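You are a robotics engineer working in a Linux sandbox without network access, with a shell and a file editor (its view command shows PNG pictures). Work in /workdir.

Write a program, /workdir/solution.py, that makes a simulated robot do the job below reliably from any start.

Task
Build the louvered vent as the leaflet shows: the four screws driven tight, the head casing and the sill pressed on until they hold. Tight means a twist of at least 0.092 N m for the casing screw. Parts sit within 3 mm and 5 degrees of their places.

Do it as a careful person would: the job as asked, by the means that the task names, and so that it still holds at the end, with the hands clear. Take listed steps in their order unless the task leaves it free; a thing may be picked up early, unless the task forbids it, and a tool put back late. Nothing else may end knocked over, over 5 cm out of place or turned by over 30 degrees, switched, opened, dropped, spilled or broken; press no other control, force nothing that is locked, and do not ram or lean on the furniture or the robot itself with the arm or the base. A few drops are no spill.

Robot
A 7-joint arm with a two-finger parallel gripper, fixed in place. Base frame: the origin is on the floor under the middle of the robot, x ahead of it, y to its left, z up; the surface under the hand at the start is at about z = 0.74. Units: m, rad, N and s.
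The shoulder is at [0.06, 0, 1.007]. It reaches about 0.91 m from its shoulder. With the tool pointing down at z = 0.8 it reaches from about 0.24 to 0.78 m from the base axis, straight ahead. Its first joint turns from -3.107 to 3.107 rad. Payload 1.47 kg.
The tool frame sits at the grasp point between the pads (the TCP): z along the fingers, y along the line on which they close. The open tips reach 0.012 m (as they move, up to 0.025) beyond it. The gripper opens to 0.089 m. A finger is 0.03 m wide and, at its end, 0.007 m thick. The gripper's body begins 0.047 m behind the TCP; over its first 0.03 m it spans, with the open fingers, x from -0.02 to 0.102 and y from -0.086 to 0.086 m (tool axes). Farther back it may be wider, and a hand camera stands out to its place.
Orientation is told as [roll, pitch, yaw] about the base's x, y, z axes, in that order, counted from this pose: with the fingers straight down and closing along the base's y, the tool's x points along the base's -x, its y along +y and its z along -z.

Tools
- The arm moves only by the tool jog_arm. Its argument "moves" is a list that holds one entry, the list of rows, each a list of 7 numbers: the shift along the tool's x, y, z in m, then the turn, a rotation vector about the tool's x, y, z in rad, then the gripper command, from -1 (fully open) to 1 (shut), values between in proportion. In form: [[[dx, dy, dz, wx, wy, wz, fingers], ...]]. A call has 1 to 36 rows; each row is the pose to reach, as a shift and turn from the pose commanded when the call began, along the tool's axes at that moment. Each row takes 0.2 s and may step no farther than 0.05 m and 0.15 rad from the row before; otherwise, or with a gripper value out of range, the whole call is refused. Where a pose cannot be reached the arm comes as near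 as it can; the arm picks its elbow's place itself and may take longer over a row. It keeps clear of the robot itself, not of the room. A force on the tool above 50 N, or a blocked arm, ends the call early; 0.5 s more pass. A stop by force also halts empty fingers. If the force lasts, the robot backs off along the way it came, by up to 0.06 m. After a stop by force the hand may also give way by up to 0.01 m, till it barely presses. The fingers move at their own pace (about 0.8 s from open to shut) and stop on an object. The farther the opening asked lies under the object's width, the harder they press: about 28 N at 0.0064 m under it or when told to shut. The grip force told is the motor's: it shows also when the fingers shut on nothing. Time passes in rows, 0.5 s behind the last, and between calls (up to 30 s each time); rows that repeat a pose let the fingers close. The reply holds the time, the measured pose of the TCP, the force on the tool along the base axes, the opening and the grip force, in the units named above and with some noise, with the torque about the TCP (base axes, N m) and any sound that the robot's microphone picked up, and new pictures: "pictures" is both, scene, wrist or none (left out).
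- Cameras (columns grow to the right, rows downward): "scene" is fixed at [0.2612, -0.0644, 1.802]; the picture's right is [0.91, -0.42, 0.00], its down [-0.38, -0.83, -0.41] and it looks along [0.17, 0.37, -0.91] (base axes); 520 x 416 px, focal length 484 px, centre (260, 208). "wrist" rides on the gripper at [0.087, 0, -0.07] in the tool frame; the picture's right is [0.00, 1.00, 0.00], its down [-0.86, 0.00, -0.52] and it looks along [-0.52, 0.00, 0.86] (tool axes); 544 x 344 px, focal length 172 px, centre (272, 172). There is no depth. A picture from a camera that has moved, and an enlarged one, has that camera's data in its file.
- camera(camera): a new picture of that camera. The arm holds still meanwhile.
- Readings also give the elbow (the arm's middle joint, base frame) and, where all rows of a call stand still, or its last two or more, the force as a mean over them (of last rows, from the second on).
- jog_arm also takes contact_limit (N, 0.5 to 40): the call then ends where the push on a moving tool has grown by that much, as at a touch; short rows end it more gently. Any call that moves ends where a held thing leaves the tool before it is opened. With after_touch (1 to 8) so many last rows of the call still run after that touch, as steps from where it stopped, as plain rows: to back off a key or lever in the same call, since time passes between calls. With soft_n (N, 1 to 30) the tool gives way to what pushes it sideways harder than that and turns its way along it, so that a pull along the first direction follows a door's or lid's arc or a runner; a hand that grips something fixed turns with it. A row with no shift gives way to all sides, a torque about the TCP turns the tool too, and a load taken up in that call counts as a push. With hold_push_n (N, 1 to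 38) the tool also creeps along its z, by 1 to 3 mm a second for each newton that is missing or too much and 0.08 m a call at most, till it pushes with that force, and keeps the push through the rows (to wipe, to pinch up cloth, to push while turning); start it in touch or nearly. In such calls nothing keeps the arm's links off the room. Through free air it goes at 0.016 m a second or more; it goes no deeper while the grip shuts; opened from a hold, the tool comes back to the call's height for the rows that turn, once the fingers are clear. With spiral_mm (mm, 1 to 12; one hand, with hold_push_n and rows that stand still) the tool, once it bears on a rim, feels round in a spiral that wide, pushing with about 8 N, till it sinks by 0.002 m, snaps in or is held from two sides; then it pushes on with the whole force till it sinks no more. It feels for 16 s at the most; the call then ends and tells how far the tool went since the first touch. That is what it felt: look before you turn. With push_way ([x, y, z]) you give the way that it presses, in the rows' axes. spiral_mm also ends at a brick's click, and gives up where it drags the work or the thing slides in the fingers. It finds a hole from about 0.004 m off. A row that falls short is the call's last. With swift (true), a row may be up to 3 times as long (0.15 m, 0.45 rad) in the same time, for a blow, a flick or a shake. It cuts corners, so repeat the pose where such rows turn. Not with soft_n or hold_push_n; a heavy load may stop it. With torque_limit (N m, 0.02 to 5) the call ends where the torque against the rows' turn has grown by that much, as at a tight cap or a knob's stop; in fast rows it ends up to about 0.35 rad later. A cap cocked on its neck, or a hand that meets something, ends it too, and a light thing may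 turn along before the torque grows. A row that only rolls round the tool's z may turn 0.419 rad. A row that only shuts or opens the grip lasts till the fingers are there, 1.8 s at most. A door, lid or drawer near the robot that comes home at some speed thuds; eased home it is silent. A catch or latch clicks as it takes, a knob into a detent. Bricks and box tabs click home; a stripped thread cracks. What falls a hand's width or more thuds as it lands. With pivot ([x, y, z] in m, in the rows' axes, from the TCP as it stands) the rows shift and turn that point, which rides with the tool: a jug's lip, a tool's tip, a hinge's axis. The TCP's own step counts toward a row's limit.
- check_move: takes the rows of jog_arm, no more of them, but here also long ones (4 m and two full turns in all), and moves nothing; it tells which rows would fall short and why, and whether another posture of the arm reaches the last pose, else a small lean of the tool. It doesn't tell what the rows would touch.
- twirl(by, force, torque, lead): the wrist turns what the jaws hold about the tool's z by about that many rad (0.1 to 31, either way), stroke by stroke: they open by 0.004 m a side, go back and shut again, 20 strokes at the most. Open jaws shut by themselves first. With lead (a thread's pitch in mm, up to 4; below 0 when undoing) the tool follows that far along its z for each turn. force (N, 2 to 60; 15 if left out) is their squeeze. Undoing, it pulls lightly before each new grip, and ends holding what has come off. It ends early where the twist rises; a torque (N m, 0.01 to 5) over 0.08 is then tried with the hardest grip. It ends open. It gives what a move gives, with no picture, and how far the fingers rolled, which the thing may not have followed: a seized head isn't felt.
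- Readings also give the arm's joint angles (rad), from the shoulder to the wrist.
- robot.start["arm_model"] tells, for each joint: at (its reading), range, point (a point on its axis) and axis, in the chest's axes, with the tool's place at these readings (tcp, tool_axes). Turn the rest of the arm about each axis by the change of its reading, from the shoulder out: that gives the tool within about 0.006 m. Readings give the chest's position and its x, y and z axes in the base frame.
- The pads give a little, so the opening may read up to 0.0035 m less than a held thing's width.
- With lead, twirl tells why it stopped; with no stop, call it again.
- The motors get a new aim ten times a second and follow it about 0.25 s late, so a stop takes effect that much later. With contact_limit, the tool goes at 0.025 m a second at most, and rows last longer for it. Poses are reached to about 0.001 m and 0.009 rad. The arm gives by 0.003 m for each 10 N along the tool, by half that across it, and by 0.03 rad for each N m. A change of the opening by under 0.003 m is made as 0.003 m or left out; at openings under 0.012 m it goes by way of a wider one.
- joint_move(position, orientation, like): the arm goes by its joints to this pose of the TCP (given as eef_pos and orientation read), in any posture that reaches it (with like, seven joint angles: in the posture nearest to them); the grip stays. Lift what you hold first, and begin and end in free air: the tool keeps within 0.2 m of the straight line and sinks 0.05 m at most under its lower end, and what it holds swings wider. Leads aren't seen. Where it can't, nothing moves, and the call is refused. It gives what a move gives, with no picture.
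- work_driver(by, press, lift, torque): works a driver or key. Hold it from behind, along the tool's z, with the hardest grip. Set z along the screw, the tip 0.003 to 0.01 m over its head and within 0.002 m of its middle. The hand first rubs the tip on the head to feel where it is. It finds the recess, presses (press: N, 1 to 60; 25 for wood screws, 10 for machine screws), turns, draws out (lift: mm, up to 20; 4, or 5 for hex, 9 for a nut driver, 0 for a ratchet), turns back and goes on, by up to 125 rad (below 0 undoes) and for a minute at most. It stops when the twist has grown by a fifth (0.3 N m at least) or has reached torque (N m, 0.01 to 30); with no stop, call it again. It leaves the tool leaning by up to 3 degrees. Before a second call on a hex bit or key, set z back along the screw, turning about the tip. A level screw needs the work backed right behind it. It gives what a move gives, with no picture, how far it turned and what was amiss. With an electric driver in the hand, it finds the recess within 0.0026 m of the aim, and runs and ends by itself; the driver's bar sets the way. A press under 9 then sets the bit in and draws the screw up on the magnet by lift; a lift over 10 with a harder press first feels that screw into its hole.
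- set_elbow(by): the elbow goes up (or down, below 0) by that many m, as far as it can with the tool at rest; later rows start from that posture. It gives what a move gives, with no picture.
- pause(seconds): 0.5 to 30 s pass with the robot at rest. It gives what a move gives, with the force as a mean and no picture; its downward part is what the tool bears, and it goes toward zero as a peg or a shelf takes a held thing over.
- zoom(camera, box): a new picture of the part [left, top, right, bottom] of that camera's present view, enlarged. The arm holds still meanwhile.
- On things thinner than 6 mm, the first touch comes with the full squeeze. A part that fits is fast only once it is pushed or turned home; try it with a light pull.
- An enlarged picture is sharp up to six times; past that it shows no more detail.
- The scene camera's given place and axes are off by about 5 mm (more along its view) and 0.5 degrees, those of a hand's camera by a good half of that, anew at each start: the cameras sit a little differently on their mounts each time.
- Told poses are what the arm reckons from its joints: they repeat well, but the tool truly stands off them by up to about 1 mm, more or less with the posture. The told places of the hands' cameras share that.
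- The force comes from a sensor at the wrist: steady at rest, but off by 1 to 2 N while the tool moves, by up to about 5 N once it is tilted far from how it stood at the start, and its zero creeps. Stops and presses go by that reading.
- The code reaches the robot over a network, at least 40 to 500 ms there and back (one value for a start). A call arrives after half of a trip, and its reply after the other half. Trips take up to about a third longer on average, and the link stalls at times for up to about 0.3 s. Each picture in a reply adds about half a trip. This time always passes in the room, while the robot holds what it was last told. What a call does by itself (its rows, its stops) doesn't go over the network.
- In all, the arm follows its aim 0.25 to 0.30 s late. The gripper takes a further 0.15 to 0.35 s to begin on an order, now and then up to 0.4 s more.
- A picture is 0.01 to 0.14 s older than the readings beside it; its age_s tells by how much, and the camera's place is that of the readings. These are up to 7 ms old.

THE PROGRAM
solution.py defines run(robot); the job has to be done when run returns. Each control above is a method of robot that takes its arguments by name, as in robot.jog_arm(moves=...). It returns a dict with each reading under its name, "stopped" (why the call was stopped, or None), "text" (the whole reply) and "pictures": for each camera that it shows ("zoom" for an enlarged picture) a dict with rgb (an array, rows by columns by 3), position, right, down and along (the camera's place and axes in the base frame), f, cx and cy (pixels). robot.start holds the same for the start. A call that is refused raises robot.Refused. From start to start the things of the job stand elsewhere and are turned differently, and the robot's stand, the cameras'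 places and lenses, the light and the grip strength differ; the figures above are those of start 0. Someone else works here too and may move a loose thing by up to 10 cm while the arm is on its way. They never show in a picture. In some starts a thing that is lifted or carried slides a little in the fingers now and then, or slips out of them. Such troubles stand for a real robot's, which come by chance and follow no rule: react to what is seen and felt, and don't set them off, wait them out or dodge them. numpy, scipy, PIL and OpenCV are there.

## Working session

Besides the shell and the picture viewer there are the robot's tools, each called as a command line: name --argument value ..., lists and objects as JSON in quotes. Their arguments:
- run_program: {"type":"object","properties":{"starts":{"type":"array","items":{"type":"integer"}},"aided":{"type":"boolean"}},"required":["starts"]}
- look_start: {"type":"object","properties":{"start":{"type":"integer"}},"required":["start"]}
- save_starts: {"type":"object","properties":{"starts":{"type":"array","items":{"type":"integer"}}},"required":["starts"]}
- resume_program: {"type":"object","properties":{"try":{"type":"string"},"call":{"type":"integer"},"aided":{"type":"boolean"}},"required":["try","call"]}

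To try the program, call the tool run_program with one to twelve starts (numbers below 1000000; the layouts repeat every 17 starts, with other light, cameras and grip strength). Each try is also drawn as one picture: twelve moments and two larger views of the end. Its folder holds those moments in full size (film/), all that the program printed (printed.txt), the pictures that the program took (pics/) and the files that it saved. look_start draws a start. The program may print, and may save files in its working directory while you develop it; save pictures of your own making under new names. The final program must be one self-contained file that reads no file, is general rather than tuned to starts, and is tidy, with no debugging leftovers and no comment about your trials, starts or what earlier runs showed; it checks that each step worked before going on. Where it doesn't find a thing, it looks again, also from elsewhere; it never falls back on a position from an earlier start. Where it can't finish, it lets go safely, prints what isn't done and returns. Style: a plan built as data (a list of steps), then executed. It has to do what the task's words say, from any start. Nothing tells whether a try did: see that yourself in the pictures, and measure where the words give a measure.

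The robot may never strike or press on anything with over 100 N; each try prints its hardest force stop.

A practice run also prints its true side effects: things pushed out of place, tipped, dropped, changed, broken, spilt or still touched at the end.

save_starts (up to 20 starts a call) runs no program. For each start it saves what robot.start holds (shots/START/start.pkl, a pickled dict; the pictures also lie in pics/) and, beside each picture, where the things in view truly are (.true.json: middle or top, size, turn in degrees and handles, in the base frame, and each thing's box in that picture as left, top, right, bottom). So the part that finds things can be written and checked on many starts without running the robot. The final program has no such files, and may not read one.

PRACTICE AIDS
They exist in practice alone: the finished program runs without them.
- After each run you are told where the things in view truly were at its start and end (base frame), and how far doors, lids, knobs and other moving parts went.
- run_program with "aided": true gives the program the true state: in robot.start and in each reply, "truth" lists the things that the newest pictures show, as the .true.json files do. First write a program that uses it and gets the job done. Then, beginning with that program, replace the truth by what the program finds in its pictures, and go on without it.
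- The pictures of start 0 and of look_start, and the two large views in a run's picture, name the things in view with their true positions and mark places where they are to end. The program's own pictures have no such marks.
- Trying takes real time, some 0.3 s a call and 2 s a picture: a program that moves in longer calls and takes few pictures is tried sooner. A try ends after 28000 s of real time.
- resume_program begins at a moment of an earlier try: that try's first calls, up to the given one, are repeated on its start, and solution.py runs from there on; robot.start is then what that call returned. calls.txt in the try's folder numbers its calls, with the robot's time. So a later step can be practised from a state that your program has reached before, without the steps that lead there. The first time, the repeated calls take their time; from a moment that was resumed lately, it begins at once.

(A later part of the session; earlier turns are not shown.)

View /workdir/pics/a.png

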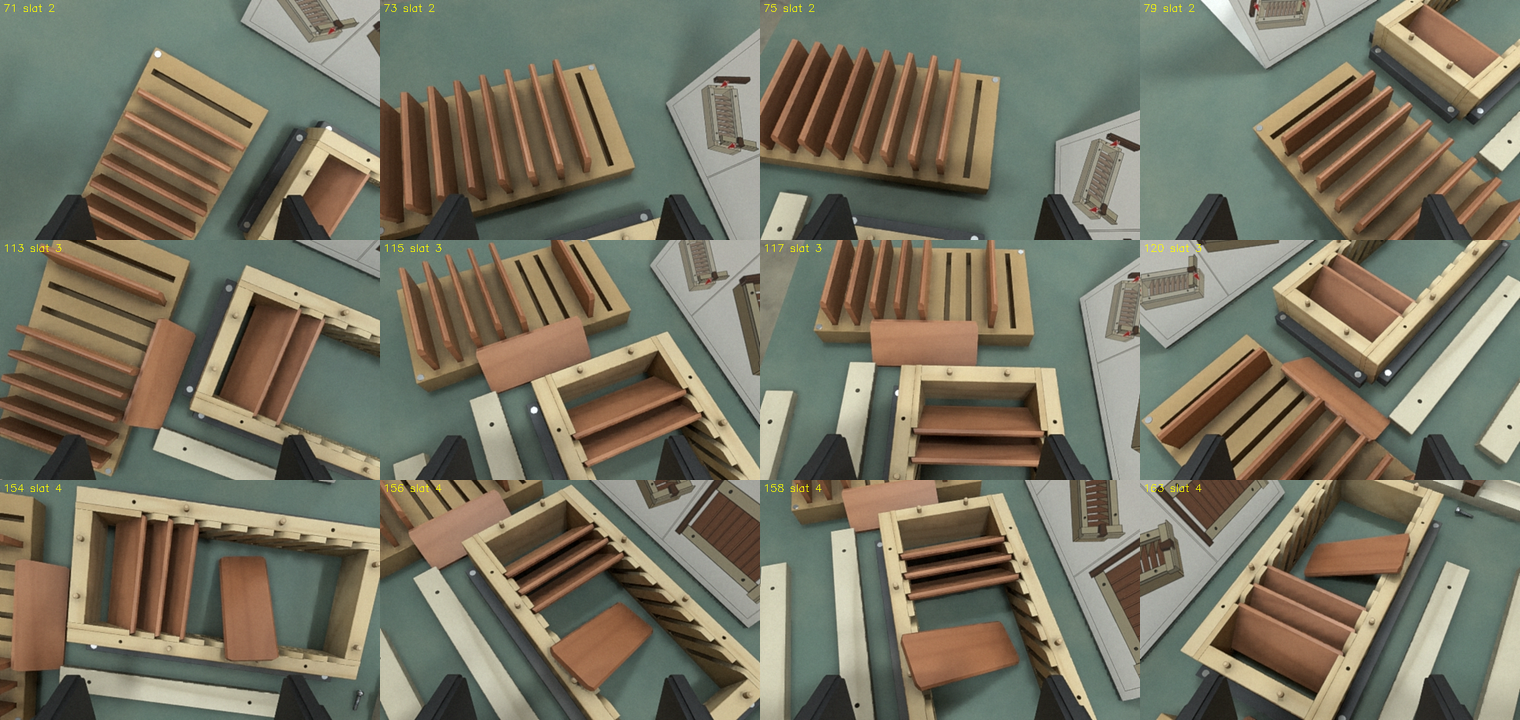

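```bash
cd /workdir/dev; wc -l p*.py; cat p1_core.py
```

```text
  316 p1_core.py
  122 p2_parts.py
  280 p3_vision.py
  218 p4_room.py
  565 p5_job.py
 1501 total
import cv2
import numpy as np
from scipy import ndimage
from scipy.optimize import least_squares
from scipy.spatial.transform import Rotation

X, Y, Z = np.eye(3)
MM = 0.001
DEG = np.pi / 180
TOOL_DOWN = np.diag([-1.0, 1.0, -1.0])


class Trouble(Exception):
    """A step could not be done."""


# ---------------------------------------------------------------- geometry

def unit(v):
    v = np.asarray(v, float)
    return v / np.linalg.norm(v)


def turn(vector):
    return cv2.Rodrigues(np.asarray(vector, float))[0]


def turn_of(R):
    return Rotation.from_matrix(R).as_rotvec()


def heading(yaw):
    return np.array([np.cos(yaw), np.sin(yaw), 0.0])


def axes_from(z, x):
    """Axes whose z is given and whose x lies as near to x as it can."""
    z = unit(z)
    x = unit(x - z * (x @ z))
    return np.column_stack([x, np.cross(z, x), z])


class Pose:
    """A place and three axes (the columns of R)."""

    def __init__(self, p=(0, 0, 0), R=np.eye(3)):
        self.p, self.R = np.array(p, float), np.array(R, float)

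    @staticmethod
    def flat(x, y, z, yaw):
        return Pose((x, y, z), turn(Z * yaw))

    def __matmul__(self, other):
        if isinstance(other, Pose):
            return Pose(self.p + self.R @ other.p, self.R @ other.R)
        return self.p + np.asarray(other, float) @ self.R.T

    def __add__(self, shift):
        return Pose(self.p + shift, self.R)

    def __sub__(self, shift):
        return Pose(self.p - shift, self.R)

    def inv(self):
        return Pose(-self.R.T @ self.p, self.R.T)

    def local(self, points):
        return (np.asarray(points, float) - self.p) @ self.R

    def toward(self, other, share):
        spin = turn_of(self.R.T @ other.R)
        return Pose(self.p + share * (other.p - self.p), self.R @ turn(share * spin))

    def gap_to(self, other):
        """The distance and the angle between two poses."""
        return np.linalg.norm(other.p - self.p), np.linalg.norm(turn_of(self.R.T @ other.R))

    x = property(lambda self: self.R[:, 0])
    y = property(lambda self: self.R[:, 1])
    z = property(lambda self: self.R[:, 2])
    yaw = property(lambda self: np.arctan2(self.R[1, 0], self.R[0, 0]))


# ---------------------------------------------------------------- the arm

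class Kinematics:
    """The arm's joints, as robot.start tells them."""

    def __init__(self, start):
        model = start["arm_model"]
        chest = Pose(start["chest position"], np.array(start["chest axes"]).T)
        self.at = np.array(model["at"])
        self.low, self.high = np.array(model["range"]).T
        self.points = chest @ np.array(model["point"])
        self.axes = np.array([chest.R @ unit(a) for a in model["axis"]])
        tool_axes = Rotation.from_matrix(np.array(model["tool_axes"]).T).as_matrix()
        self.tool = chest @ Pose(model["tcp"], tool_axes)
        self.shoulder = self.points[1]

    def outward(self, point):
        """The yaw of the way from the shoulder to a point."""
        return np.arctan2(point[1] - self.shoulder[1], point[0] - self.shoulder[0])

    def forward(self, q):
        """The tool's pose, and a point and the axis of each joint."""
        R, t = np.eye(3), np.zeros(3)
        points, axes = np.empty((7, 3)), np.empty((7, 3))
        for i in range(7):
            points[i], axes[i] = R @ self.points[i] + t, R @ self.axes[i]
            step = turn(self.axes[i] * (q[i] - self.at[i]))
            t = t + R @ (self.points[i] - step @ self.points[i])
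            R = R @ step
        return Pose(t, R) @ self.tool, points, axes

    def solve(self, pose, q, rounds=40):
        """Joint angles near q for a pose, the elbow up; None if there are none."""
        q = np.array(q, float)
        free = [0, 1, 3, 4, 5, 6]
        q[2] = 0.0
        for _ in range(rounds):
            tool, points, axes = self.forward(q)
            miss = np.r_[pose.p - tool.p, 0.3 * cv2.Rodrigues(pose.R @ tool.R.T)[0].ravel()]
            if np.linalg.norm(miss) < 1e-4:
                q[6] = (q[6] + np.pi) % (2 * np.pi) - np.pi
                return q
            J = np.r_[np.cross(axes, tool.p - points).T, 0.3 * axes.T][:, free]
            step = np.linalg.solve(J.T @ J + 2e-5 * np.eye(6), J.T @ miss)
            q[free] += step * min(1.0, 0.5 / np.abs(step).max())
            q[3] = max(q[3], 0.42)
        return None

    def posture(self, pose):
        """The joint angles of the arm's usual posture at a pose, or None."""
        wrist = pose.p - 0.25 * pose.z
        if np.linalg.norm(wrist - self.shoulder) > 0.73:
            return None
        q = np.array([self.outward(wrist), 0.5, 0.0, 1.5, 0.0, 1.1, 0.0])
        tool = self.forward(q)[0]
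        q[6] = np.arctan2(pose.x @ tool.y, pose.x @ tool.x)
        return self.solve(pose, q)

    def ease(self, q):
        """How far a posture is from the arm's limits, in rad; below 0 it is out of reach."""
        if q is None:
            return -1.0
        return min((q - self.low).min(), (self.high - q).min(), q[3] - 0.55, 2.75 - q[3],
                   q[5] - 0.15, 1.9 - abs(q[4]))


class Arm:
    """Moves the tool by poses in the base frame."""

    OPEN = 0.089

    def __init__(self, robot):
        self.robot = robot
        self.model = Kinematics(robot.start)
        self.fingers, self.sounds = -1.0, []
        self._read(robot.start)
        self.aim, self.readings = self.tool, 1

    def _read(self, reply):
        self.reply = reply
        R = Rotation.from_euler("xyz", reply["orientation"]).as_matrix() @ TOOL_DOWN
        self.tool = Pose(reply["eef_pos"], R)
        self.q = np.array(reply["joint angles"])
        self.force = np.array(reply["force"])
        self.moment = np.array(reply["moment"])
        self.gap = reply["finger_gap"]
        self.sounds += [line for line in reply.get("text", "").splitlines() if line.startswith("heard")]

    def _jog(self, poses, **options):
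        """One call. Rows count from the commanded pose, which is tracked in self.aim."""
        rows = []
        for pose in poses:
            step = self.aim.inv() @ pose
            rows.append([*map(float, step.p), *map(float, turn_of(step.R)), self.fingers])
        before = self.aim
        self._read(self.robot.jog_arm(moves=[rows], **options))
        distance, angle = self.tool.gap_to(poses[-1])
        yielding = "hold_push_n" in options or "soft_n" in options
        if self.reply["stopped"] and not yielding and "contact_limit" in options:
            way = poses[-1].p - before.p
            share = (self.tool.p - before.p) @ way / max(way @ way, 1e-12)
            self.aim = before.toward(poses[-1], np.clip(share, 0, 1))
            self.readings = min(self.readings, 4)
        elif self.reply["stopped"] or yielding or distance > 0.008 or angle > 0.06:
            self.aim, self.readings = self.tool, 1
        else:
            self.aim = poses[-1]
        return self.reply["stopped"]

    def follow(self, poses, step=0.045, spin=0.14, hold=0, **options):
        """Go through the poses on straight lines. Tells why the arm was stopped, or None."""
        rows, last = [], self.aim
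        for pose in poses:
            distance, angle = last.gap_to(pose)
            count = max(1, int(np.ceil(max(distance / step, angle / spin) - 1e-6)))
            rows += [last.toward(pose, (k + 1) / count) for k in range(count)]
            last = pose
        rows += [last] * hold
        while rows:
            count, spun = 1, 0.0
            while count < min(36, len(rows)) and spun < 2.5:
                spun += rows[count - 1].gap_to(rows[count])[1]
                count += 1
            stopped = self._jog(rows[:count], **options)
            if stopped or self.aim.gap_to(rows[count - 1])[0] > 1e-4:
                return stopped or "fell short"
            rows = rows[count:]
        return None

    def move(self, pose, **options):
        return self.follow([pose], **options)

    def glide(self, poses, **options):
        """A move through free air, whose end also refines the tracked command."""
        stopped = self.follow(poses, **options)
        if stopped:
            raise Trouble(f"the arm was stopped on its way: {stopped}")
        self.readings = min(self.readings + 1, 8)
        self.aim = self.aim.toward(self.tool, 1 / self.readings)

    def unwinding(self):
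        """The postures by which the arm regains its usual one; none if it has not drifted from it."""
        usual = self.model.posture(self.aim)
        if usual is None or np.abs(self.q - usual).max() < 0.6:
            return []
        return np.linspace(self.q, usual, 12)

    def unwind(self):
        orientation = Rotation.from_matrix(self.aim.R @ TOOL_DOWN).as_euler("xyz")
        self._read(self.robot.joint_move(position=self.aim.p.tolist(), orientation=orientation.tolist(),
                                         like=self.model.posture(self.aim).tolist()))
        self.aim, self.readings = self.tool, 1

    def set_gap(self, gap):
        self.fingers = float(np.clip(1 - 2 * gap / self.OPEN, -1, 1))
        self._jog([self.aim])
        return self.gap

    def rest(self, seconds=0.5):
        self._read(self.robot.pause(seconds=seconds))
        return self.force

    def heard(self, sound):
        """Whether a sound was heard since self.sounds was last cleared."""
        return any(sound in line for line in self.sounds)

    def bear_down(self, force, rows):
        self.move(self.aim, hold=rows, hold_push_n=force, push_way=(self.aim.R.T @ -Z).tolist())

    def ease_off(self, height, **options):
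        """Rise from a push, in which the command lay deeper than the tool."""
        self.move(self.aim + height * Z, **options)
        self.aim, self.readings = self.tool, 1

    def raised(self, pose, height):
        """A pose lifted to a height, and drawn in toward the shoulder as far as the reach demands."""
        inward = unit((self.model.shoulder - pose.p) * (1, 1, 0))
        for draw in np.arange(0, 0.2, 0.02):
            raised = pose + max(0, height - pose.p[2]) * Z + draw * inward
            if raised.gap_to(pose)[0] < 1e-6 or self.model.ease(self.model.posture(raised)) > 0.05:
                return raised
        return pose + max(0, height - pose.p[2]) * Z

    def route(self, goal, height, straight):
        """The poses of a way from above the tool to above the goal, straight or by the joints; or None."""
        first, last = self.raised(self.aim, height), self.raised(goal, height)
        q0, q1 = self.model.posture(first), self.model.posture(last)
        if q0 is None or q1 is None:
            return None
        q0[6] += 2 * np.pi * np.round((self.q[6] - q0[6]) / (2 * np.pi))
        count = max(1, int(np.abs(q1 - q0).max() / 0.1), int(first.gap_to(last)[0] / (0.025 if straight else 0.04)))
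        if not straight:
            return [first, *(self.model.forward(q0 + (q1 - q0) * k / count)[0] for k in range(1, count)), last]
        way = [first.toward(last, k / count) for k in range(count + 1)]
        postures = [q0] + [self.model.posture(pose) for pose in way[1:]]
        if all(self.model.ease(q) > 0 for q in postures[1:-1]) and np.abs(np.diff(postures, axis=0)).max() < 0.5:
            return way
        return None


def finger_reach(gap):
    """How far the fingertips reach beyond the TCP."""
    return (25 - 13 * (gap / Arm.OPEN) ** 2.5) * MM


def hand_blocks(gap):
    """The corners of the two fingers and of the palm, in the tool's axes."""
    finger = np.array([(x * MM, gap / 2 + y * MM, finger_reach(gap) - back * MM)
                       for x in (-16, 16) for y, back in ((0, 0), (8, 0), (0, 60), (22, 60))])
    palm = np.array([(x, y, z) for x in (-28, 30) for y in (-75, 75) for z in (-45, -90)]) * MM
    return finger, finger * (1, -1, 1), palm


def hand_spheres(gap):
    """The hand as spheres in the tool's axes: rows of x, y, z and radius."""
    inner, tip, knuckle = gap / MM / 2, finger_reach(gap) / MM, 48 + 26 * gap / Arm.OPEN
    half = [(x, inner + 3.5, tip - back, 3.5) for x in (-12.5, -6, 0, 6, 12.5) for back in (3.5, 14, 26)]
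    half += [(0, inner + 7, tip - back, 7.5) for back in (24, 34)]
    half += [(x, y, z, radius) for x in (-7, 7) for y, z, radius in (
        (inner + 8, tip - 48, 9), ((inner + 8 + knuckle) / 2, -36, 11), (knuckle, -45, 12), (knuckle, -62, 12))]
    half += [(x, y, z, 14) for x in (-14, 16) for y in (12, 38) for z in (-59, -80)]
    half += [(-42, 8, -94, 14), (-42, 8, -121, 14), (0, 13, -110, 40), (0, 13, -145, 40), (0, 0, -190, 50),
             (0, 0, -247, 65), (55, 0, -100, 18), (91, 0, -84, 23), (91, 0, -102, 23)]
    return np.r_[half, np.array(half) * (1, -1, 1, 1)] * MM


def grasp(point, yaw, lean, width, edge=0.0, roll=0.0):
    """The tool's pose that has the fingertips at a point: their middle, or a place along their edge.

    The camera points toward the yaw; a lean above 0 raises it, about the line on which the jaws close.
    """
    R = turn(heading(yaw) * roll) @ axes_from(-Z, heading(yaw)) @ turn(Y * lean)
    return Pose(np.asarray(point) + 3 * MM * Z - R @ (edge, 0, finger_reach(width) - 3 * MM), R)
```

```bash
cd /workdir/dev; cat p2_parts.py; cat p3_vision.py
```

```text
# ---------------------------------------------------------------- the parts

# Each material's tone as it differs from the table's: log(red / green), log(blue / green) and
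# log(green); then how far the hue and the brightness may stray.
MATERIALS = {
    "table": ((0.0, 0.0, -0.2), 0.055, 1.0),
    "pine": ((0.24, -0.13, 0.45), 0.07, 0.35),
    "cream": ((0.17, -0.02, 0.45), 0.06, 0.4),
    "dark": ((0.39, -0.13, -0.55), 0.11, 0.9),
    "slat": ((0.52, -0.2, -0.1), 0.11, 0.7),
    "steel": ((0.14, 0.1, -0.2), 0.07, 2.0),
    "orange": ((0.85, -0.55, -0.2), 0.33, 1.0),
    "blue": ((-0.35, 0.65, -0.5), 0.3, 1.0),
}


def rectangle(x0, x1, y0, y1):
    return np.array([(x0, y0), (x1, y0), (x1, y1), (x0, y1)]) * MM


def circle(radius, x=0, y=0):
    angles = np.linspace(0, 2 * np.pi, 16, endpoint=False)
    return (np.c_[np.cos(angles), np.sin(angles)] * radius + (x, y)) * MM


def upright(outline, *heights):
    """The corners of an outline in x and y, set at some heights (mm)."""
    return np.array([(x, y, z * MM) for x, y in outline for z in heights])


def lengthwise(section, *places):
    """The corners of a section in y and z, set at some places along x (mm)."""
    return np.array([(x * MM, y, z) for y, z in section for x in places])


def rounded_box(half, radius, bottom, top):
    """The corners of a square bar with rounded edges (mm)."""
    angles = np.linspace(0, np.pi / 2, 4)
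    rings = []
    for angle in angles:
        quarter = (np.c_[np.cos(angles), np.sin(angles)] * np.cos(angle) * radius + half - radius) * MM
        inset = radius * (1 - np.sin(angle))
        rings += [upright(quarter * signs, bottom + inset, top - inset)
                  for signs in ((1, 1), (-1, 1), (-1, -1), (1, -1))]
    return np.vstack(rings)


class Part:
    """A part in its own axes: x along it, z up, the origin under its middle.

    pieces: (material, corners) of convex pieces, whose outlines are fitted to pictures.
    holes: (material, rim) of holes in it.
    faces: (material, height, outlines, margin) of top faces, by which it is searched for.
    """

    def __init__(self, name, size, pieces, faces=(), holes=()):
        self.name, self.pieces, self.faces, self.holes = name, pieces, faces, holes
        self.length, self.width, self.height = np.array(size) * MM
        self.corners = np.vstack([corners for _, corners in pieces])
        low, high = self.corners.min(0), self.corners.max(0)
        low[2] = min(low[2], 0)
        self.end_for_end = Pose.flat(low[0] + high[0], 0, 0, np.pi)
        ticks = [np.linspace(a, b, 2 + int((b - a) / 0.025)) for a, b in zip(low, high)]
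        self.bulk = np.stack(np.meshgrid(*ticks), -1).reshape(-1, 3)


FRAME_HEIGHT = 50 * MM
SCREW_HOLES = np.array([(u, v, 50) for v in (74, -74) for u in (-105, 105)]) * MM
HOLE_SHADE = 0.7 * MM
PEGS = [(u, side * v) for u, v in ((-156, 30), (-50, 74), (50, 74), (156, 45)) for side in (1, -1)]
FRAME_BOXES = [*((u - 3, u + 3, v - 3, v + 3, 50, 58) for u, v in PEGS),
               *((-165, 165, v - 9, v + 9, 0, 50) for v in (-73, 73)),
               *((u - 9, u + 9, -82, 82, 0, 50) for u in (-156, 156)),
               *((-180, 180, v - 7, v + 7, 0, 12) for v in (-89, 89)),
               *((u - 8, u + 8, -96, 96, 0, 12) for u in (-172, 172))]
GROOVE_MOUTHS = (23.65 + 28 * (np.arange(9) - 4)) * MM
GROOVE_LENGTH = 62.8 * MM
RACK_SLOTS = 28 * (np.arange(9) - 4) * MM
SLAT_FOOT = 5 * MM
KEYSTONE = np.array([(-11, -20.5), (11, -20.5), (16.5, 20.5), (-16.5, 20.5)]) * MM
SCREW_HEAD = Pose((0, 0, 4.5 * MM), turn(Y * 5.5 * DEG))
SCREW_TIP = SCREW_HEAD @ Pose((26.2 * MM, 0, 0))
SCREW_STANDS = 15 * MM
DRIVER_FOOT = 7 * MM
STAND_HEIGHT = 70 * MM
CROSS = [rectangle(-6, 6, -1.2, 1.2), rectangle(-1.2, 1.2, -6, 6)]
HAND_DRIVER_FACES = [("not blue", 197, CROSS, 4)]

FRAME = Part("frame", (330, 164, 50), [("pine", upright(rectangle(-165, 165, -82, 82), 50))], [
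    ("pine", 50, [rectangle(-165, 165, -82, -64), rectangle(-165, 165, 64, 82),
                  rectangle(-165, -147, -82, 82), rectangle(147, 165, -82, 82)], 14)])
SLAT = Part("slat", (131, 7, 58), [
    ("slat", np.r_[lengthwise(rectangle(-3.5, 3.5, 2, 56), -63.5, 63.5),
                   lengthwise(rectangle(-1.5, 1.5, 0, 58), -63.5, 63.5),
                   lengthwise(rectangle(-1.5, 1.5, 2, 56), -65.5, 65.5)])])
RACK = Part("rack", (131, 231, 63),
            [("slat", upright(rectangle(-65.5, 65.5, y - 3.5, y + 3.5), 22, 61.5)) for y in RACK_SLOTS / MM],
            [("slat", 45, [rectangle(-68, 68, y - 6, y + 6) for y in RACK_SLOTS / MM], 16)])
CASING = Part("side casing", (287, 32, 13),
              [("cream", upright(rectangle(-143.5, 143.5, -16, 16), 0, 13))],
              [("cream", 11, [rectangle(-143.5, 143.5, -16, 16)], 8)],
              [("cream", upright(circle(2.7, x), 13)) for x in (-105, 105)])
SILL = Part("sill", (196, 23, 27),
            [("dark", np.r_[upright(rectangle(-98, 98, -11.5, 11.5), 0, 22.5),
                            upright(rectangle(-98, 98, -7, 7), 27)])],
            [("dark", 18, [rectangle(-98, 98, -12, 12)], 12)])
HEAD = Part("head casing", (196, 41, 30),
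            [("cream", np.r_[upright(rectangle(-98, 98, -19.75, 19.75), 0, 16),
                             upright(rectangle(-98, 98, 14.75, 19.75), 26)]),
             ("dark", upright(KEYSTONE, 16, 30))],
            [("cream", 16, [rectangle(-98, -17, -20, 20), rectangle(17, 98, -20, 20)], 8),
             ("dark", 27, [KEYSTONE], 6)])
SCREW = Part("screw", (28.5, 9, 9),
             [("not table", SCREW_HEAD @ np.r_[lengthwise(circle(2.5), -2.9), lengthwise(circle(3.8), -1.3, 2.3)]),
              ("not table", SCREW_HEAD @ np.r_[lengthwise(circle(1.8), 2, 24.5), lengthwise(circle(1), 26.2)])],
             [(material, 3.5, [rectangle(-2.3, 2.3, -4.2, 4.2), rectangle(0, 26, -2, 2)], 4)
              for material in ("thin steel", "not table")])
STANDING_HEAD = Part("screw head", (9, 9, 15), [("not cream", upright(circle(4.4), 10.5, 13.5))])
DRIVER = Part("driver", (42, 42, 220), [("orange", rounded_box(21, 6.5, 112.7, 220))],
              [("not orange", 227, CROSS, 6)])


# ---------------------------------------------------------------- pictures

def camera_of(picture):
    return Pose(picture["position"], np.column_stack([picture["right"], picture["down"], picture["along"]]))


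def tones(rgb):
    red, green, blue = np.log(cv2.GaussianBlur(rgb.astype(np.float32), (0, 0), 0.7) + 4).transpose(2, 0, 1)
    return np.dstack([red - green, blue - green, green])


def table_tone(rgb):
    """The commonest tone among the greenish pixels."""
    pixels = tones(rgb).reshape(-1, 3)
    pixels = pixels[(pixels[:, 0] < -0.02) & (pixels[:, 0] + pixels[:, 1] < -0.15) & (pixels[:, 2] > 3.8)]
    if len(pixels) < 2000:
        raise Trouble("the table is not in view")
    tone = np.median(pixels, 0)
    for _ in range(5):
        tone = np.median(pixels[np.linalg.norm(pixels[:, :2] - tone[:2], axis=1) < 0.06], 0)
    return tone


def nudge(pose, change):
    """A pose shifted along and turned about its own axes."""
    return pose @ Pose(change[:3], turn(change[3:]))


class View:
    """A picture, with the means to find things in it."""

    def __init__(self, picture, correction, table, hand=()):
        self.rgb, self.told = picture["rgb"], camera_of(picture)
        self.camera = self.told @ correction
        self.f, self.centre = picture["f"], np.array([picture["cx"], picture["cy"]]) - 0.5
        self.tones = tones(self.rgb) - np.float32(table)
        self.open = np.zeros(self.rgb.shape[:2], np.float32)
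        self.open[4:-4, 4:-4] = 1
        for corners in hand:
            cv2.fillConvexPoly(self.open, cv2.convexHull(np.int32(self.project(corners))), 0)

    def project(self, points, camera=None):
        local = (camera or self.camera).local(points)
        return self.centre + self.f * local[..., :2] / np.maximum(local[..., 2:], 1e-3)

    def shows(self, points):
        """Which of the points lie in the picture, and not behind the hand."""
        return self.sample(self.open, self.project(np.atleast_2d(points))[None])[0] > 0.9

    def pixel_size(self, points):
        return self.camera.local(points)[..., 2] / self.f

    def ray(self, pixel):
        return unit(self.camera.R @ np.r_[(pixel - self.centre) / self.f, 1])

    def at_height(self, pixel, z):
        ray = self.ray(pixel)
        return self.camera.p + ray * (z - self.camera.p[2]) / ray[2]

    def likeness(self, material):
        """How much each pixel looks like a material, from 0 to 1. A burnt-out colour is only a bound."""
        if material.startswith("not "):
            return 1 - self.likeness(material[4:])
        tone, hue, light = MATERIALS[material]
        off = (self.tones - np.float32(tone)) / np.float32([hue, hue, light])
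        off[..., 0] = np.where(self.rgb[..., 0] > 243, np.maximum(off[..., 0], 0), off[..., 0])
        off[..., 1] = np.where(self.rgb[..., 1] > 243, np.minimum(off[..., 1], 0), off[..., 1])
        return np.exp(-0.5 * (off ** 2).sum(-1))

    @staticmethod
    def sample(image, pixels, border=cv2.BORDER_CONSTANT):
        return cv2.remap(image, pixels.astype(np.float32), None, cv2.INTER_LINEAR, borderMode=border)

    def flatten(self, image, middle, span, step):
        """An image as seen from straight above, on the level of a point, and the points of its cells."""
        ticks = np.arange(-int(span / step), int(span / step) + 1) * step
        points = middle + ticks[None, :, None] * X + ticks[:, None, None] * Y
        blur = 0.4 * step / max(self.pixel_size(middle), 1e-6)
        if 0.5 < blur < 10:
            image = cv2.GaussianBlur(image, (0, 0), blur)
        return self.sample(image, self.project(points)), points

    def _flat_likeness(self, material, middle, span, step):
        """A likeness from above. "not ..." is anything but that material, "thin ..." its narrow stretches."""
        kind, _, name = material.rpartition(" ")
        flat = self.flatten(self.likeness(name), middle, span, step)[0]
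        if kind == "thin":
            disc = cv2.getStructuringElement(cv2.MORPH_ELLIPSE, (2 * int(5 * MM / step) + 1,) * 2)
            return flat - cv2.morphologyEx(cv2.blur(flat, (3, 3)), cv2.MORPH_OPEN, disc)
        return -flat if kind == "not" else flat

    def search(self, faces, middle, span, step, count=1, spacing=0.03):
        """The best (score, pose) for a set of top faces that lie on the level of middle."""
        flats = [self._flat_likeness(material, middle + height * MM * Z, span, step)
                 for material, height, _, _ in faces]
        points = self.flatten(self.tones, middle, span, step)[1]
        radius = max(np.linalg.norm(np.vstack(outlines), axis=1).max() + margin * MM
                     for _, _, outlines, margin in faces)
        half = int(radius / step) + 2
        best, best_yaw = np.full(flats[0].shape, -9.0), np.zeros(flats[0].shape)
        for yaw in np.linspace(0, 2 * np.pi, int(np.clip(3 * radius / step, 36, 120)), endpoint=False):
            score = 0
            for flat, (_, _, outlines, margin) in zip(flats, faces):
                inside = np.zeros((2 * half + 1, 2 * half + 1), np.uint8)
                for outline in outlines:
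                    corners = outline @ turn(Z * yaw)[:2, :2].T / step + half
                    cv2.fillPoly(inside, [np.int32(corners * 16 + 0.5)], 1, shift=4)
                around = (cv2.distanceTransform(1 - inside, cv2.DIST_L2, 3) <= margin * MM / step) & (inside == 0)
                score = score + cv2.filter2D(flat, -1, np.float32(inside / inside.sum() - around / around.sum()),
                                             borderType=cv2.BORDER_CONSTANT) / len(faces)
            best_yaw[score > best] = yaw
            best = np.maximum(best, score)
        found = []
        for _ in range(count):
            cell = np.unravel_index(best.argmax(), best.shape)
            found.append((best[cell], Pose.flat(*points[cell], best_yaw[cell])))
            best[np.linalg.norm(points - points[cell], axis=-1) < spacing] = -9
        return found

    def _outline(self, part, pose):
        """For each piece and hole: its material, points on its outline, and the way out of the material."""
        rims = [(*piece, 1) for piece in part.pieces] + [(*hole, -1) for hole in part.holes]
        pixels = [self.project(pose @ corners) for _, corners, _ in rims]
        hulls = [cv2.convexHull(np.float32(p), returnPoints=False).ravel() for p in pixels]
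        for i, (material, corners, side) in enumerate(rims):
            points, normals = [], []
            for a, b in zip(hulls[i], np.roll(hulls[i], -1)):
                way = pixels[i][b] - pixels[i][a]
                length = np.linalg.norm(way)
                count = int(np.clip(length / 5, 1, 300))
                points.append(corners[a] + np.outer((np.arange(count) + 0.5) / count, corners[b] - corners[a]))
                normals.append(np.tile(side * np.array([way[1], -way[0]]) / max(length, 1e-9), (count, 1)))
            points, normals = np.vstack(points), np.vstack(normals)
            keep = self.shows(pose @ points)
            for j, (other, _) in enumerate(part.pieces):
                if j != i and side > 0 and (other == material or j > i):
                    rim = np.float32(pixels[j][hulls[j]])
                    keep &= [cv2.pointPolygonTest(rim, tuple(p), True) < -1 for p in self.project(pose @ points)]
            if keep.any():
                yield material, points[keep], normals[keep]

    def _edges(self, likeness, pixels, normals, reach):
        """Where the likeness falls most along each normal (px), and by how much."""
        ticks = np.arange(-reach - 4, reach + 5)
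        profile = self.sample(likeness, pixels[:, None] + ticks[:, None] * normals[:, None], cv2.BORDER_REPLICATE)
        fall = ndimage.correlate1d(profile, [0.2, 0.4, 0.4, 0, -0.4, -0.4, -0.2], axis=1)[:, 3:-3]
        ticks, rows = ticks[3:-3], np.arange(len(fall))
        peak = 1 + (fall * (1 - 0.3 * (ticks / reach) ** 2))[:, 1:-1].argmax(1)
        left, middle, right = (fall[rows, peak + k] for k in (-1, 0, 1))
        between = np.clip(0.5 * (right - left) / np.maximum(2 * middle - left - right, 1e-3), -1, 1)
        return ticks[peak] + between, middle

    def fit(self, part, pose, play, reach):
        """Fit a part's outline, found within reach (m). play: how far it may be off in each of six ways.

        The outline may show a little swollen or shrunk. Gives the pose, and the share that was found
        of those stretches of the outline that tell the worst seen way.
        """
        play = np.array(play, float)
        free = np.flatnonzero(play)
        maps = {material: self.likeness(material) for material, _ in part.pieces}
        amounts, start = np.zeros(len(free) + 1), pose

        def posed(amounts):
            change = np.zeros(6)
            change[free] = amounts[:-1] * play[free]
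            return nudge(start, change)

        for within in (reach, 0.7 * reach, 0.4 * reach, 0.2 * reach, 0):
            rows = []
            for material, points, normals in self._outline(part, pose):
                pixels, scale = self.project(pose @ points), self.pixel_size(pose @ points)
                offsets, falls = self._edges(maps[material], pixels, normals,
                                             int(np.clip(max(within, MM) / np.median(scale), 3, 60)))
                rows.append((points, normals, pixels + offsets[:, None] * normals, scale, falls))
            if not rows:
                return start, 0.0
            points, normals, targets, scale, falls = (np.concatenate(column) for column in zip(*rows))
            slack = np.maximum(np.maximum(0.3 * within, 0.3 * MM), 0.7 * scale)
            weight = np.clip(falls / 0.3 - 0.3, 0, 1)

            def misses(amounts):
                apart = ((self.project(posed(amounts) @ points) - targets) * normals).sum(1)
                return (apart + 0.5 * amounts[-1]) * scale / slack

            amounts = least_squares(lambda a: np.r_[misses(a) * weight, a], amounts, loss="cauchy").x
            pose = posed(amounts)
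        found = (np.abs(misses(amounts)) < 2.5) & (falls > 0.2)
        telling = [((misses(amounts + 0.01 * way) - misses(amounts)) / 0.01) ** 2 for way in np.eye(len(amounts))[:-1]]
        return pose, min(say @ found / (say.sum() + 1) for say in telling)

    def hole(self, place, diameter, reach):
        """The pixel of a dark round hole in a level face, near a place; None if there is none."""
        step, radius = diameter / 24, 12
        flat, points = self.flatten(np.exp(self.tones[..., 2]), place, reach + diameter, step)
        ticks = np.arange(-2 * radius, 2 * radius + 1)
        apart = np.hypot(ticks[None], ticks[:, None])
        inner, outer = apart < 0.75 * radius, (apart > 1.2 * radius) & (apart < 1.6 * radius)
        rim = cv2.erode(cv2.blur(flat, (5, 5)), np.uint8(outer))
        contrast = rim - cv2.filter2D(flat, -1, np.float32(inner / inner.sum()))
        contrast = contrast[2 * radius:-2 * radius, 2 * radius:-2 * radius]
        row, column = np.unravel_index(contrast.argmax(), contrast.shape)
        window = np.s_[row:row + len(ticks), column:column + len(ticks)]
        bright, dark = np.median(flat[window][outer]), np.median(flat[window][inner])
        if contrast.max() < 0.2 * bright or dark > 0.65 * bright:
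            return None
        weight = np.clip(2 * (bright - flat[window]) / (bright - dark) - 0.5, 0, 1) * (apart < 1.4 * radius)
        if not 0.6 < weight.sum() / (np.pi * radius ** 2) < 1.35:
            return None
        return self.project(np.tensordot(weight, points[window], 2) / weight.sum())


class Eye:
    """The camera on the hand."""

    def __init__(self, arm):
        self.arm = arm
        picture = arm.robot.start["pictures"]["wrist"]
        self.mount = arm.tool.inv() @ camera_of(picture)
        self.f, self.centre = picture["f"], np.array([picture["cx"], picture["cy"]])
        self.size = np.array(picture["rgb"].shape[1::-1])
        self.correction, self.table = Pose(), None

    def _view(self, picture):
        hand = [self.arm.tool @ corners for corners in hand_blocks(self.arm.gap)]
        return View(picture, self.correction, self.table, hand)

    def whole(self):
        picture = self.arm.robot.camera(camera="wrist")["pictures"]["wrist"]
        if self.table is None:
            self.table = table_tone(picture["rgb"][:self.size[1] // 2])
        return self._view(picture)

    def look(self, points, margin=0.01):
        """A picture of some points and a margin round them, as large as it can be."""
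        local = (self.arm.tool @ self.mount @ self.correction).local(np.atleast_2d(points))
        depth = np.maximum(local[:, 2:], 0.02)
        pixels, rim = self.centre + self.f * local[:, :2] / depth, self.f * margin / depth
        low, high = np.clip((pixels - rim).min(0), 0, self.size), np.clip((pixels + rim).max(0), 0, self.size)
        half = self.size / 2 * np.clip(((high - low) / self.size).max(), 1 / 6, 0.999)
        middle = np.clip((low + high) / 2, half, self.size - half)
        box = [float(edge) for edge in (*(middle - half), *(middle + half))]
        return self._view(self.arm.robot.zoom(camera="wrist", box=box)["pictures"]["zoom"])

    def aimed(self, target, yaw, slant, distance):
        """The tool's pose for seeing a target, clear of the fingers; the sight slants toward the yaw."""
        sight = np.sin(slant) * heading(yaw) - np.cos(slant) * Z
        axes = axes_from(sight, np.cross(heading(yaw), Z)) @ turn(-8 * DEG * X)
        return Pose(target - distance * sight, axes) @ self.mount.inv()

    @staticmethod
    def locate(sightings, frame):
        """The frame's pose on the table from (view, hole, pixel) sightings, and the worst miss."""
        def misses(values):
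            pose = nudge(frame, np.r_[values[:2], 0, 0, 0, values[2]])
            return np.concatenate([(view.project(pose @ hole) - pixel) * view.pixel_size(frame @ hole) / MM
                                   for view, hole, pixel in sightings])

        answer = least_squares(misses, np.zeros(3), x_scale=0.005)
        return nudge(frame, np.r_[answer.x[:2], 0, 0, 0, answer.x[2]]), np.abs(answer.fun).max() * MM

    def calibrate(self, sightings, frame):
        """Find the camera's true mounting and the frame's pose from (view, hole, pixel) sightings."""
        play = np.array([4 * MM] * 3 + [0.006] * 3)

        def unpack(values):
            shift = np.r_[values[6:9], 0, 0, values[9]]
            return nudge(Pose(), values[:6]), nudge(frame, shift)

        def misses(values):
            correction, pose = unpack(values)
            return np.concatenate([(view.project(pose @ hole, view.told @ correction) - pixel)
                                   * view.pixel_size(frame @ hole) / (0.3 * MM)
                                   for view, hole, pixel in sightings] + [values[:6] / play])

        answer = least_squares(misses, np.zeros(10), loss="soft_l1", x_scale=0.005)
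        self.correction, pose = unpack(answer.x)
        return pose, 0.3 * MM * np.median(np.abs(answer.fun[:-6]))
```

```bash
cd /workdir/dev; cat p4_room.py
```

```text
# ---------------------------------------------------------------- the hand in the room

TABLE = 0.74
LITTER = 31
FLAT = (20 * MM, 20 * MM, 0, 0, 0, 0.3)


class Ground:
    """What lies on the table round a point, from a picture taken above it.

    known: the corners of convex things that are left out of it.
    """

    SPAN = 0.16

    def __init__(self, view, middle, known=()):
        self.middle = middle + 3 * MM * Z
        table = view.flatten(view.likeness("table"), self.middle, self.SPAN, MM)[0]
        free = np.uint8(cv2.medianBlur(table, 3) > 0.2)
        self.table = cv2.morphologyEx(free, cv2.MORPH_OPEN, np.ones((5, 5), np.uint8))
        if self.table.any():
            cv2.fillConvexPoly(self.table, cv2.convexHull(cv2.findNonZero(self.table)), 1)
            free |= 1 - cv2.erode(self.table, np.ones((5, 5), np.uint8))
        for corners in known:
            shadow = np.array([view.at_height(pixel, self.middle[2]) for pixel in view.project(corners)])
            hull = cv2.convexHull(np.int32(self._cells(shadow) + 0.5))
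            cv2.fillConvexPoly(free, hull, 1)
            cv2.polylines(free, [hull], True, 1, thickness=4)
        self.distance = cv2.distanceTransform(free, cv2.DIST_L2, 5) * MM

    def _cells(self, points):
        return (points - self.middle)[:, :2] / MM + int(self.SPAN / MM)

    def bears(self, points):
        return View.sample(self.table, self._cells(points)[None]).all()

    def clearance(self, points, radii):
        beside = View.sample(self.distance, self._cells(points)[None])[0]
        above = np.maximum(0, points[:, 2] - self.middle[2] + (3 - LITTER) * MM)
        return (np.hypot(beside, above) - radii).min()


class Room:
    """The table and the things on it, as boxes: x, y and z limits (mm) in the axes of a pose."""

    def __init__(self):
        self.things = {}
        self.put("robot", Pose(), (-100, 110, -100, 100, 0, 1080))
        for name, top in (("table", 0), ("litter", LITTER), ("unseen", 270)):
            self.put(name, Pose(TABLE * Z), (-2000, 2000, -2000, 2000, -500, top))

    def put(self, name, pose, *boxes):
        low, high = np.reshape(boxes, (-1, 1, 3, 2)).transpose(3, 0, 1, 2) * MM
        self.things[name] = (pose, (low + high) / 2, (high - low) / 2)

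    def drop(self, name):
        self.things.pop(name, None)

    def clearance(self, points, radii=0, skip=()):
        """The least room between some spheres and the things, bar those whose names begin as in skip."""
        least = np.inf
        for name, (pose, middles, halves) in self.things.items():
            if not name.startswith(tuple(skip)):
                out = np.abs(pose.local(points) - middles) - halves
                apart = np.linalg.norm(np.maximum(out, 0), axis=-1) + np.minimum(out.max(-1), 0)
                least = min(least, (apart - radii).min())
        return least


def best_of(options, merit):
    """From (cost, option) pairs, the option with the most merit for its cost; None if none has any."""
    best, most = None, -np.inf
    for cost, option in sorted(options, key=lambda pair: pair[0]):
        if 1 - cost <= most:
            break
        worth = merit(option)
        if worth > 0 and worth - cost > most:
            best, most = option, worth - cost
    return best


class Worker:
    """Moves, looks, takes and lets go. hold is the pose of the held part in the tool's axes."""

    def __init__(self, robot):
        self.arm = Arm(robot)
        self.eye = Eye(self.arm)
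        self.room = Room()
        self.table = TABLE
        self.part = self.hold = self.grip_gap = self.ground = None

    def on_table(self, point):
        return np.r_[point[:2], self.table]

    def _spheres(self, pose, q, gap):
        """The hand, the held part, and the forearm wherever the arm may choose to put its elbow."""
        _, shoulder, _, elbow, _, wrist, _ = self.arm.model.forward(q)[1]
        elbows = [wrist + turn(unit(wrist - shoulder) * swing) @ (elbow - wrist) for swing in (-0.6, 0, 0.6)]
        hand, forearm = hand_spheres(gap), np.vstack([np.linspace(wrist, end, 7)[:5] for end in elbows])
        load = self.hold @ self.part.bulk if self.part else np.empty((0, 3))
        return (np.r_[pose @ hand[:, :3], forearm, pose @ load],
                np.r_[hand[:, 3], np.full(len(forearm), 0.06), np.zeros(len(load))])

    def _clearances(self, pose, q, gap, skip=()):
        """The room left to the known things and to the small ones on the table."""
        spheres = self._spheres(pose, q, gap or self.arm.gap)
        if self.ground is None:
            return self.room.clearance(*spheres, skip), np.inf
        return self.room.clearance(*spheres, ["litter", *skip]), self.ground.clearance(*spheres)

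    def clearance(self, pose, q=None):
        q = self.arm.model.posture(pose) if q is None else q
        return -1.0 if q is None else min(self._clearances(pose, q, None))

    def merit(self, pose, gap=None, skip=()):
        """1 for a pose that is easy to reach and well clear of things, 0 or less for one that won't do."""
        q = self.arm.model.posture(pose) if pose.z[2] < -0.3 else None
        ease = self.arm.model.ease(q)
        if ease <= 0:
            return -1.0
        things, litter = self._clearances(pose, q, gap, skip)
        return min(1.0, ease / 0.35, things / 0.01, litter / (3 * MM))

    def choose(self, options, what, merit=None):
        choice = best_of(options, merit or self.merit)
        if choice is None:
            raise Trouble(f"no way to {what}")
        return choice

    def glide(self, *poses, **options):
        try:
            self.arm.glide(poses, **options)
        finally:
            self.check_hold()

    def travel(self, goal):
        """Go to a pose through free air. An empty hand stops on the way if the arm's posture has drifted."""
        way = self._way_to(goal)
        if self.part:
            return self.glide(*way, goal)
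        self.glide(*way)
        for _ in range(5):
            postures = self.arm.unwinding()
            if not len(postures):
                break
            if min(self.clearance(self.arm.model.forward(q)[0], q) for q in postures) > 0.025:
                self.arm.unwind()
                break
            higher = self.arm.raised(self.arm.aim, self.arm.aim.p[2] + 0.06)
            if min(self.merit(higher), self.merit(higher.toward(self.arm.aim, 0.5))) <= 0:
                break
            self.glide(higher)
        if max(self.arm.aim.gap_to(goal)) > 2 * MM:
            self.glide(*self._way_to(goal), goal)

    def _way_to(self, goal):
        """The lowest safe way to a place above a pose."""
        start = self.arm.aim
        ends = self.clearance(start), self.clearance(goal)
        if ends[1] < 0:
            raise Trouble("there is no room for the hand")
        need = np.clip(min(ends) - 2 * MM, 3 * MM, 15 * MM)
        for rise in (0, 0.075, 0.1, 0.125, 0.15, 0.18, 0.24, 0.3, 0.36, 0.44):
            for straight in (True, False) if self.part else (False,):
                way = self.arm.route(goal, self.table + rise, straight)
                if way is None or any(self.clearance(pose) < need for pose in way):
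                    continue
                legs = (start.toward(way[0], 0.5), goal.toward(way[-1], 0.5))
                if all(self.clearance(leg) > min(need, end - MM) for leg, end in zip(legs, ends)):
                    return way
        raise Trouble("no free way for the arm")

    def look_down(self, target, distance, yaw=None, slant=0.0):
        """Bring the camera over a target, as near as can be to the way asked."""
        yaw = self.arm.model.outward(target) if yaw is None else yaw
        options = [(abs(swing) / 3 + abs(tip) + 2 * more, self.eye.aimed(target, yaw + swing, slant + tip, distance + more))
                   for swing in (0, 0.4, -0.4, 0.8, -0.8, 1.4, -1.4) for tip in (0, 0.15, -0.15, 0.3, 0.5)
                   for more in (0, 0.06, 0.12)]
        self.travel(self.choose(options, "look there"))

    def feel(self, goal, limit=4, step=0.045):
        """Move till the hand meets something. Tells how far short of the goal it ended."""
        way = unit(goal.p - self.arm.aim.p)
        self.arm.move(goal, step=step, contact_limit=limit)
        self.check_hold()
        return (goal.p - self.arm.tool.p) @ way

    def shut_on(self, part, hold, least, most):
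        """Shut the fingers, and tell whether they hold something as wide as the part."""
        before = self.arm.gap
        if least < self.arm.set_gap(0) < most:
            self.part, self.hold, self.grip_gap = part, hold, self.arm.gap
            return True
        self.arm.set_gap(before)
        return False

    def check_hold(self):
        if self.part and self.arm.gap < min(0.4 * self.grip_gap, self.grip_gap - 2 * MM):
            lost, self.part = self.part, None
            raise Trouble(f"the {lost.name} slipped out of the fingers")

    def refit(self, reach=6 * MM):
        """See how the held part sits in the fingers now. Tells whether it was made out."""
        pose = self.arm.tool @ self.hold
        view = self.eye.look(pose @ self.part.corners, reach)
        pose, share = view.fit(self.part, pose, (4 * MM, 0.3 * MM, 2 * MM, 0, 0.05, 0), reach)
        if share > 1.5:
            self.hold = self.arm.tool.inv() @ pose
        return share > 0.5

    def let_go(self, gap):
        self.part = None
        self.arm.set_gap(gap)

    def rise(self, height):
        self.glide(self.arm.aim + height * Z)
```

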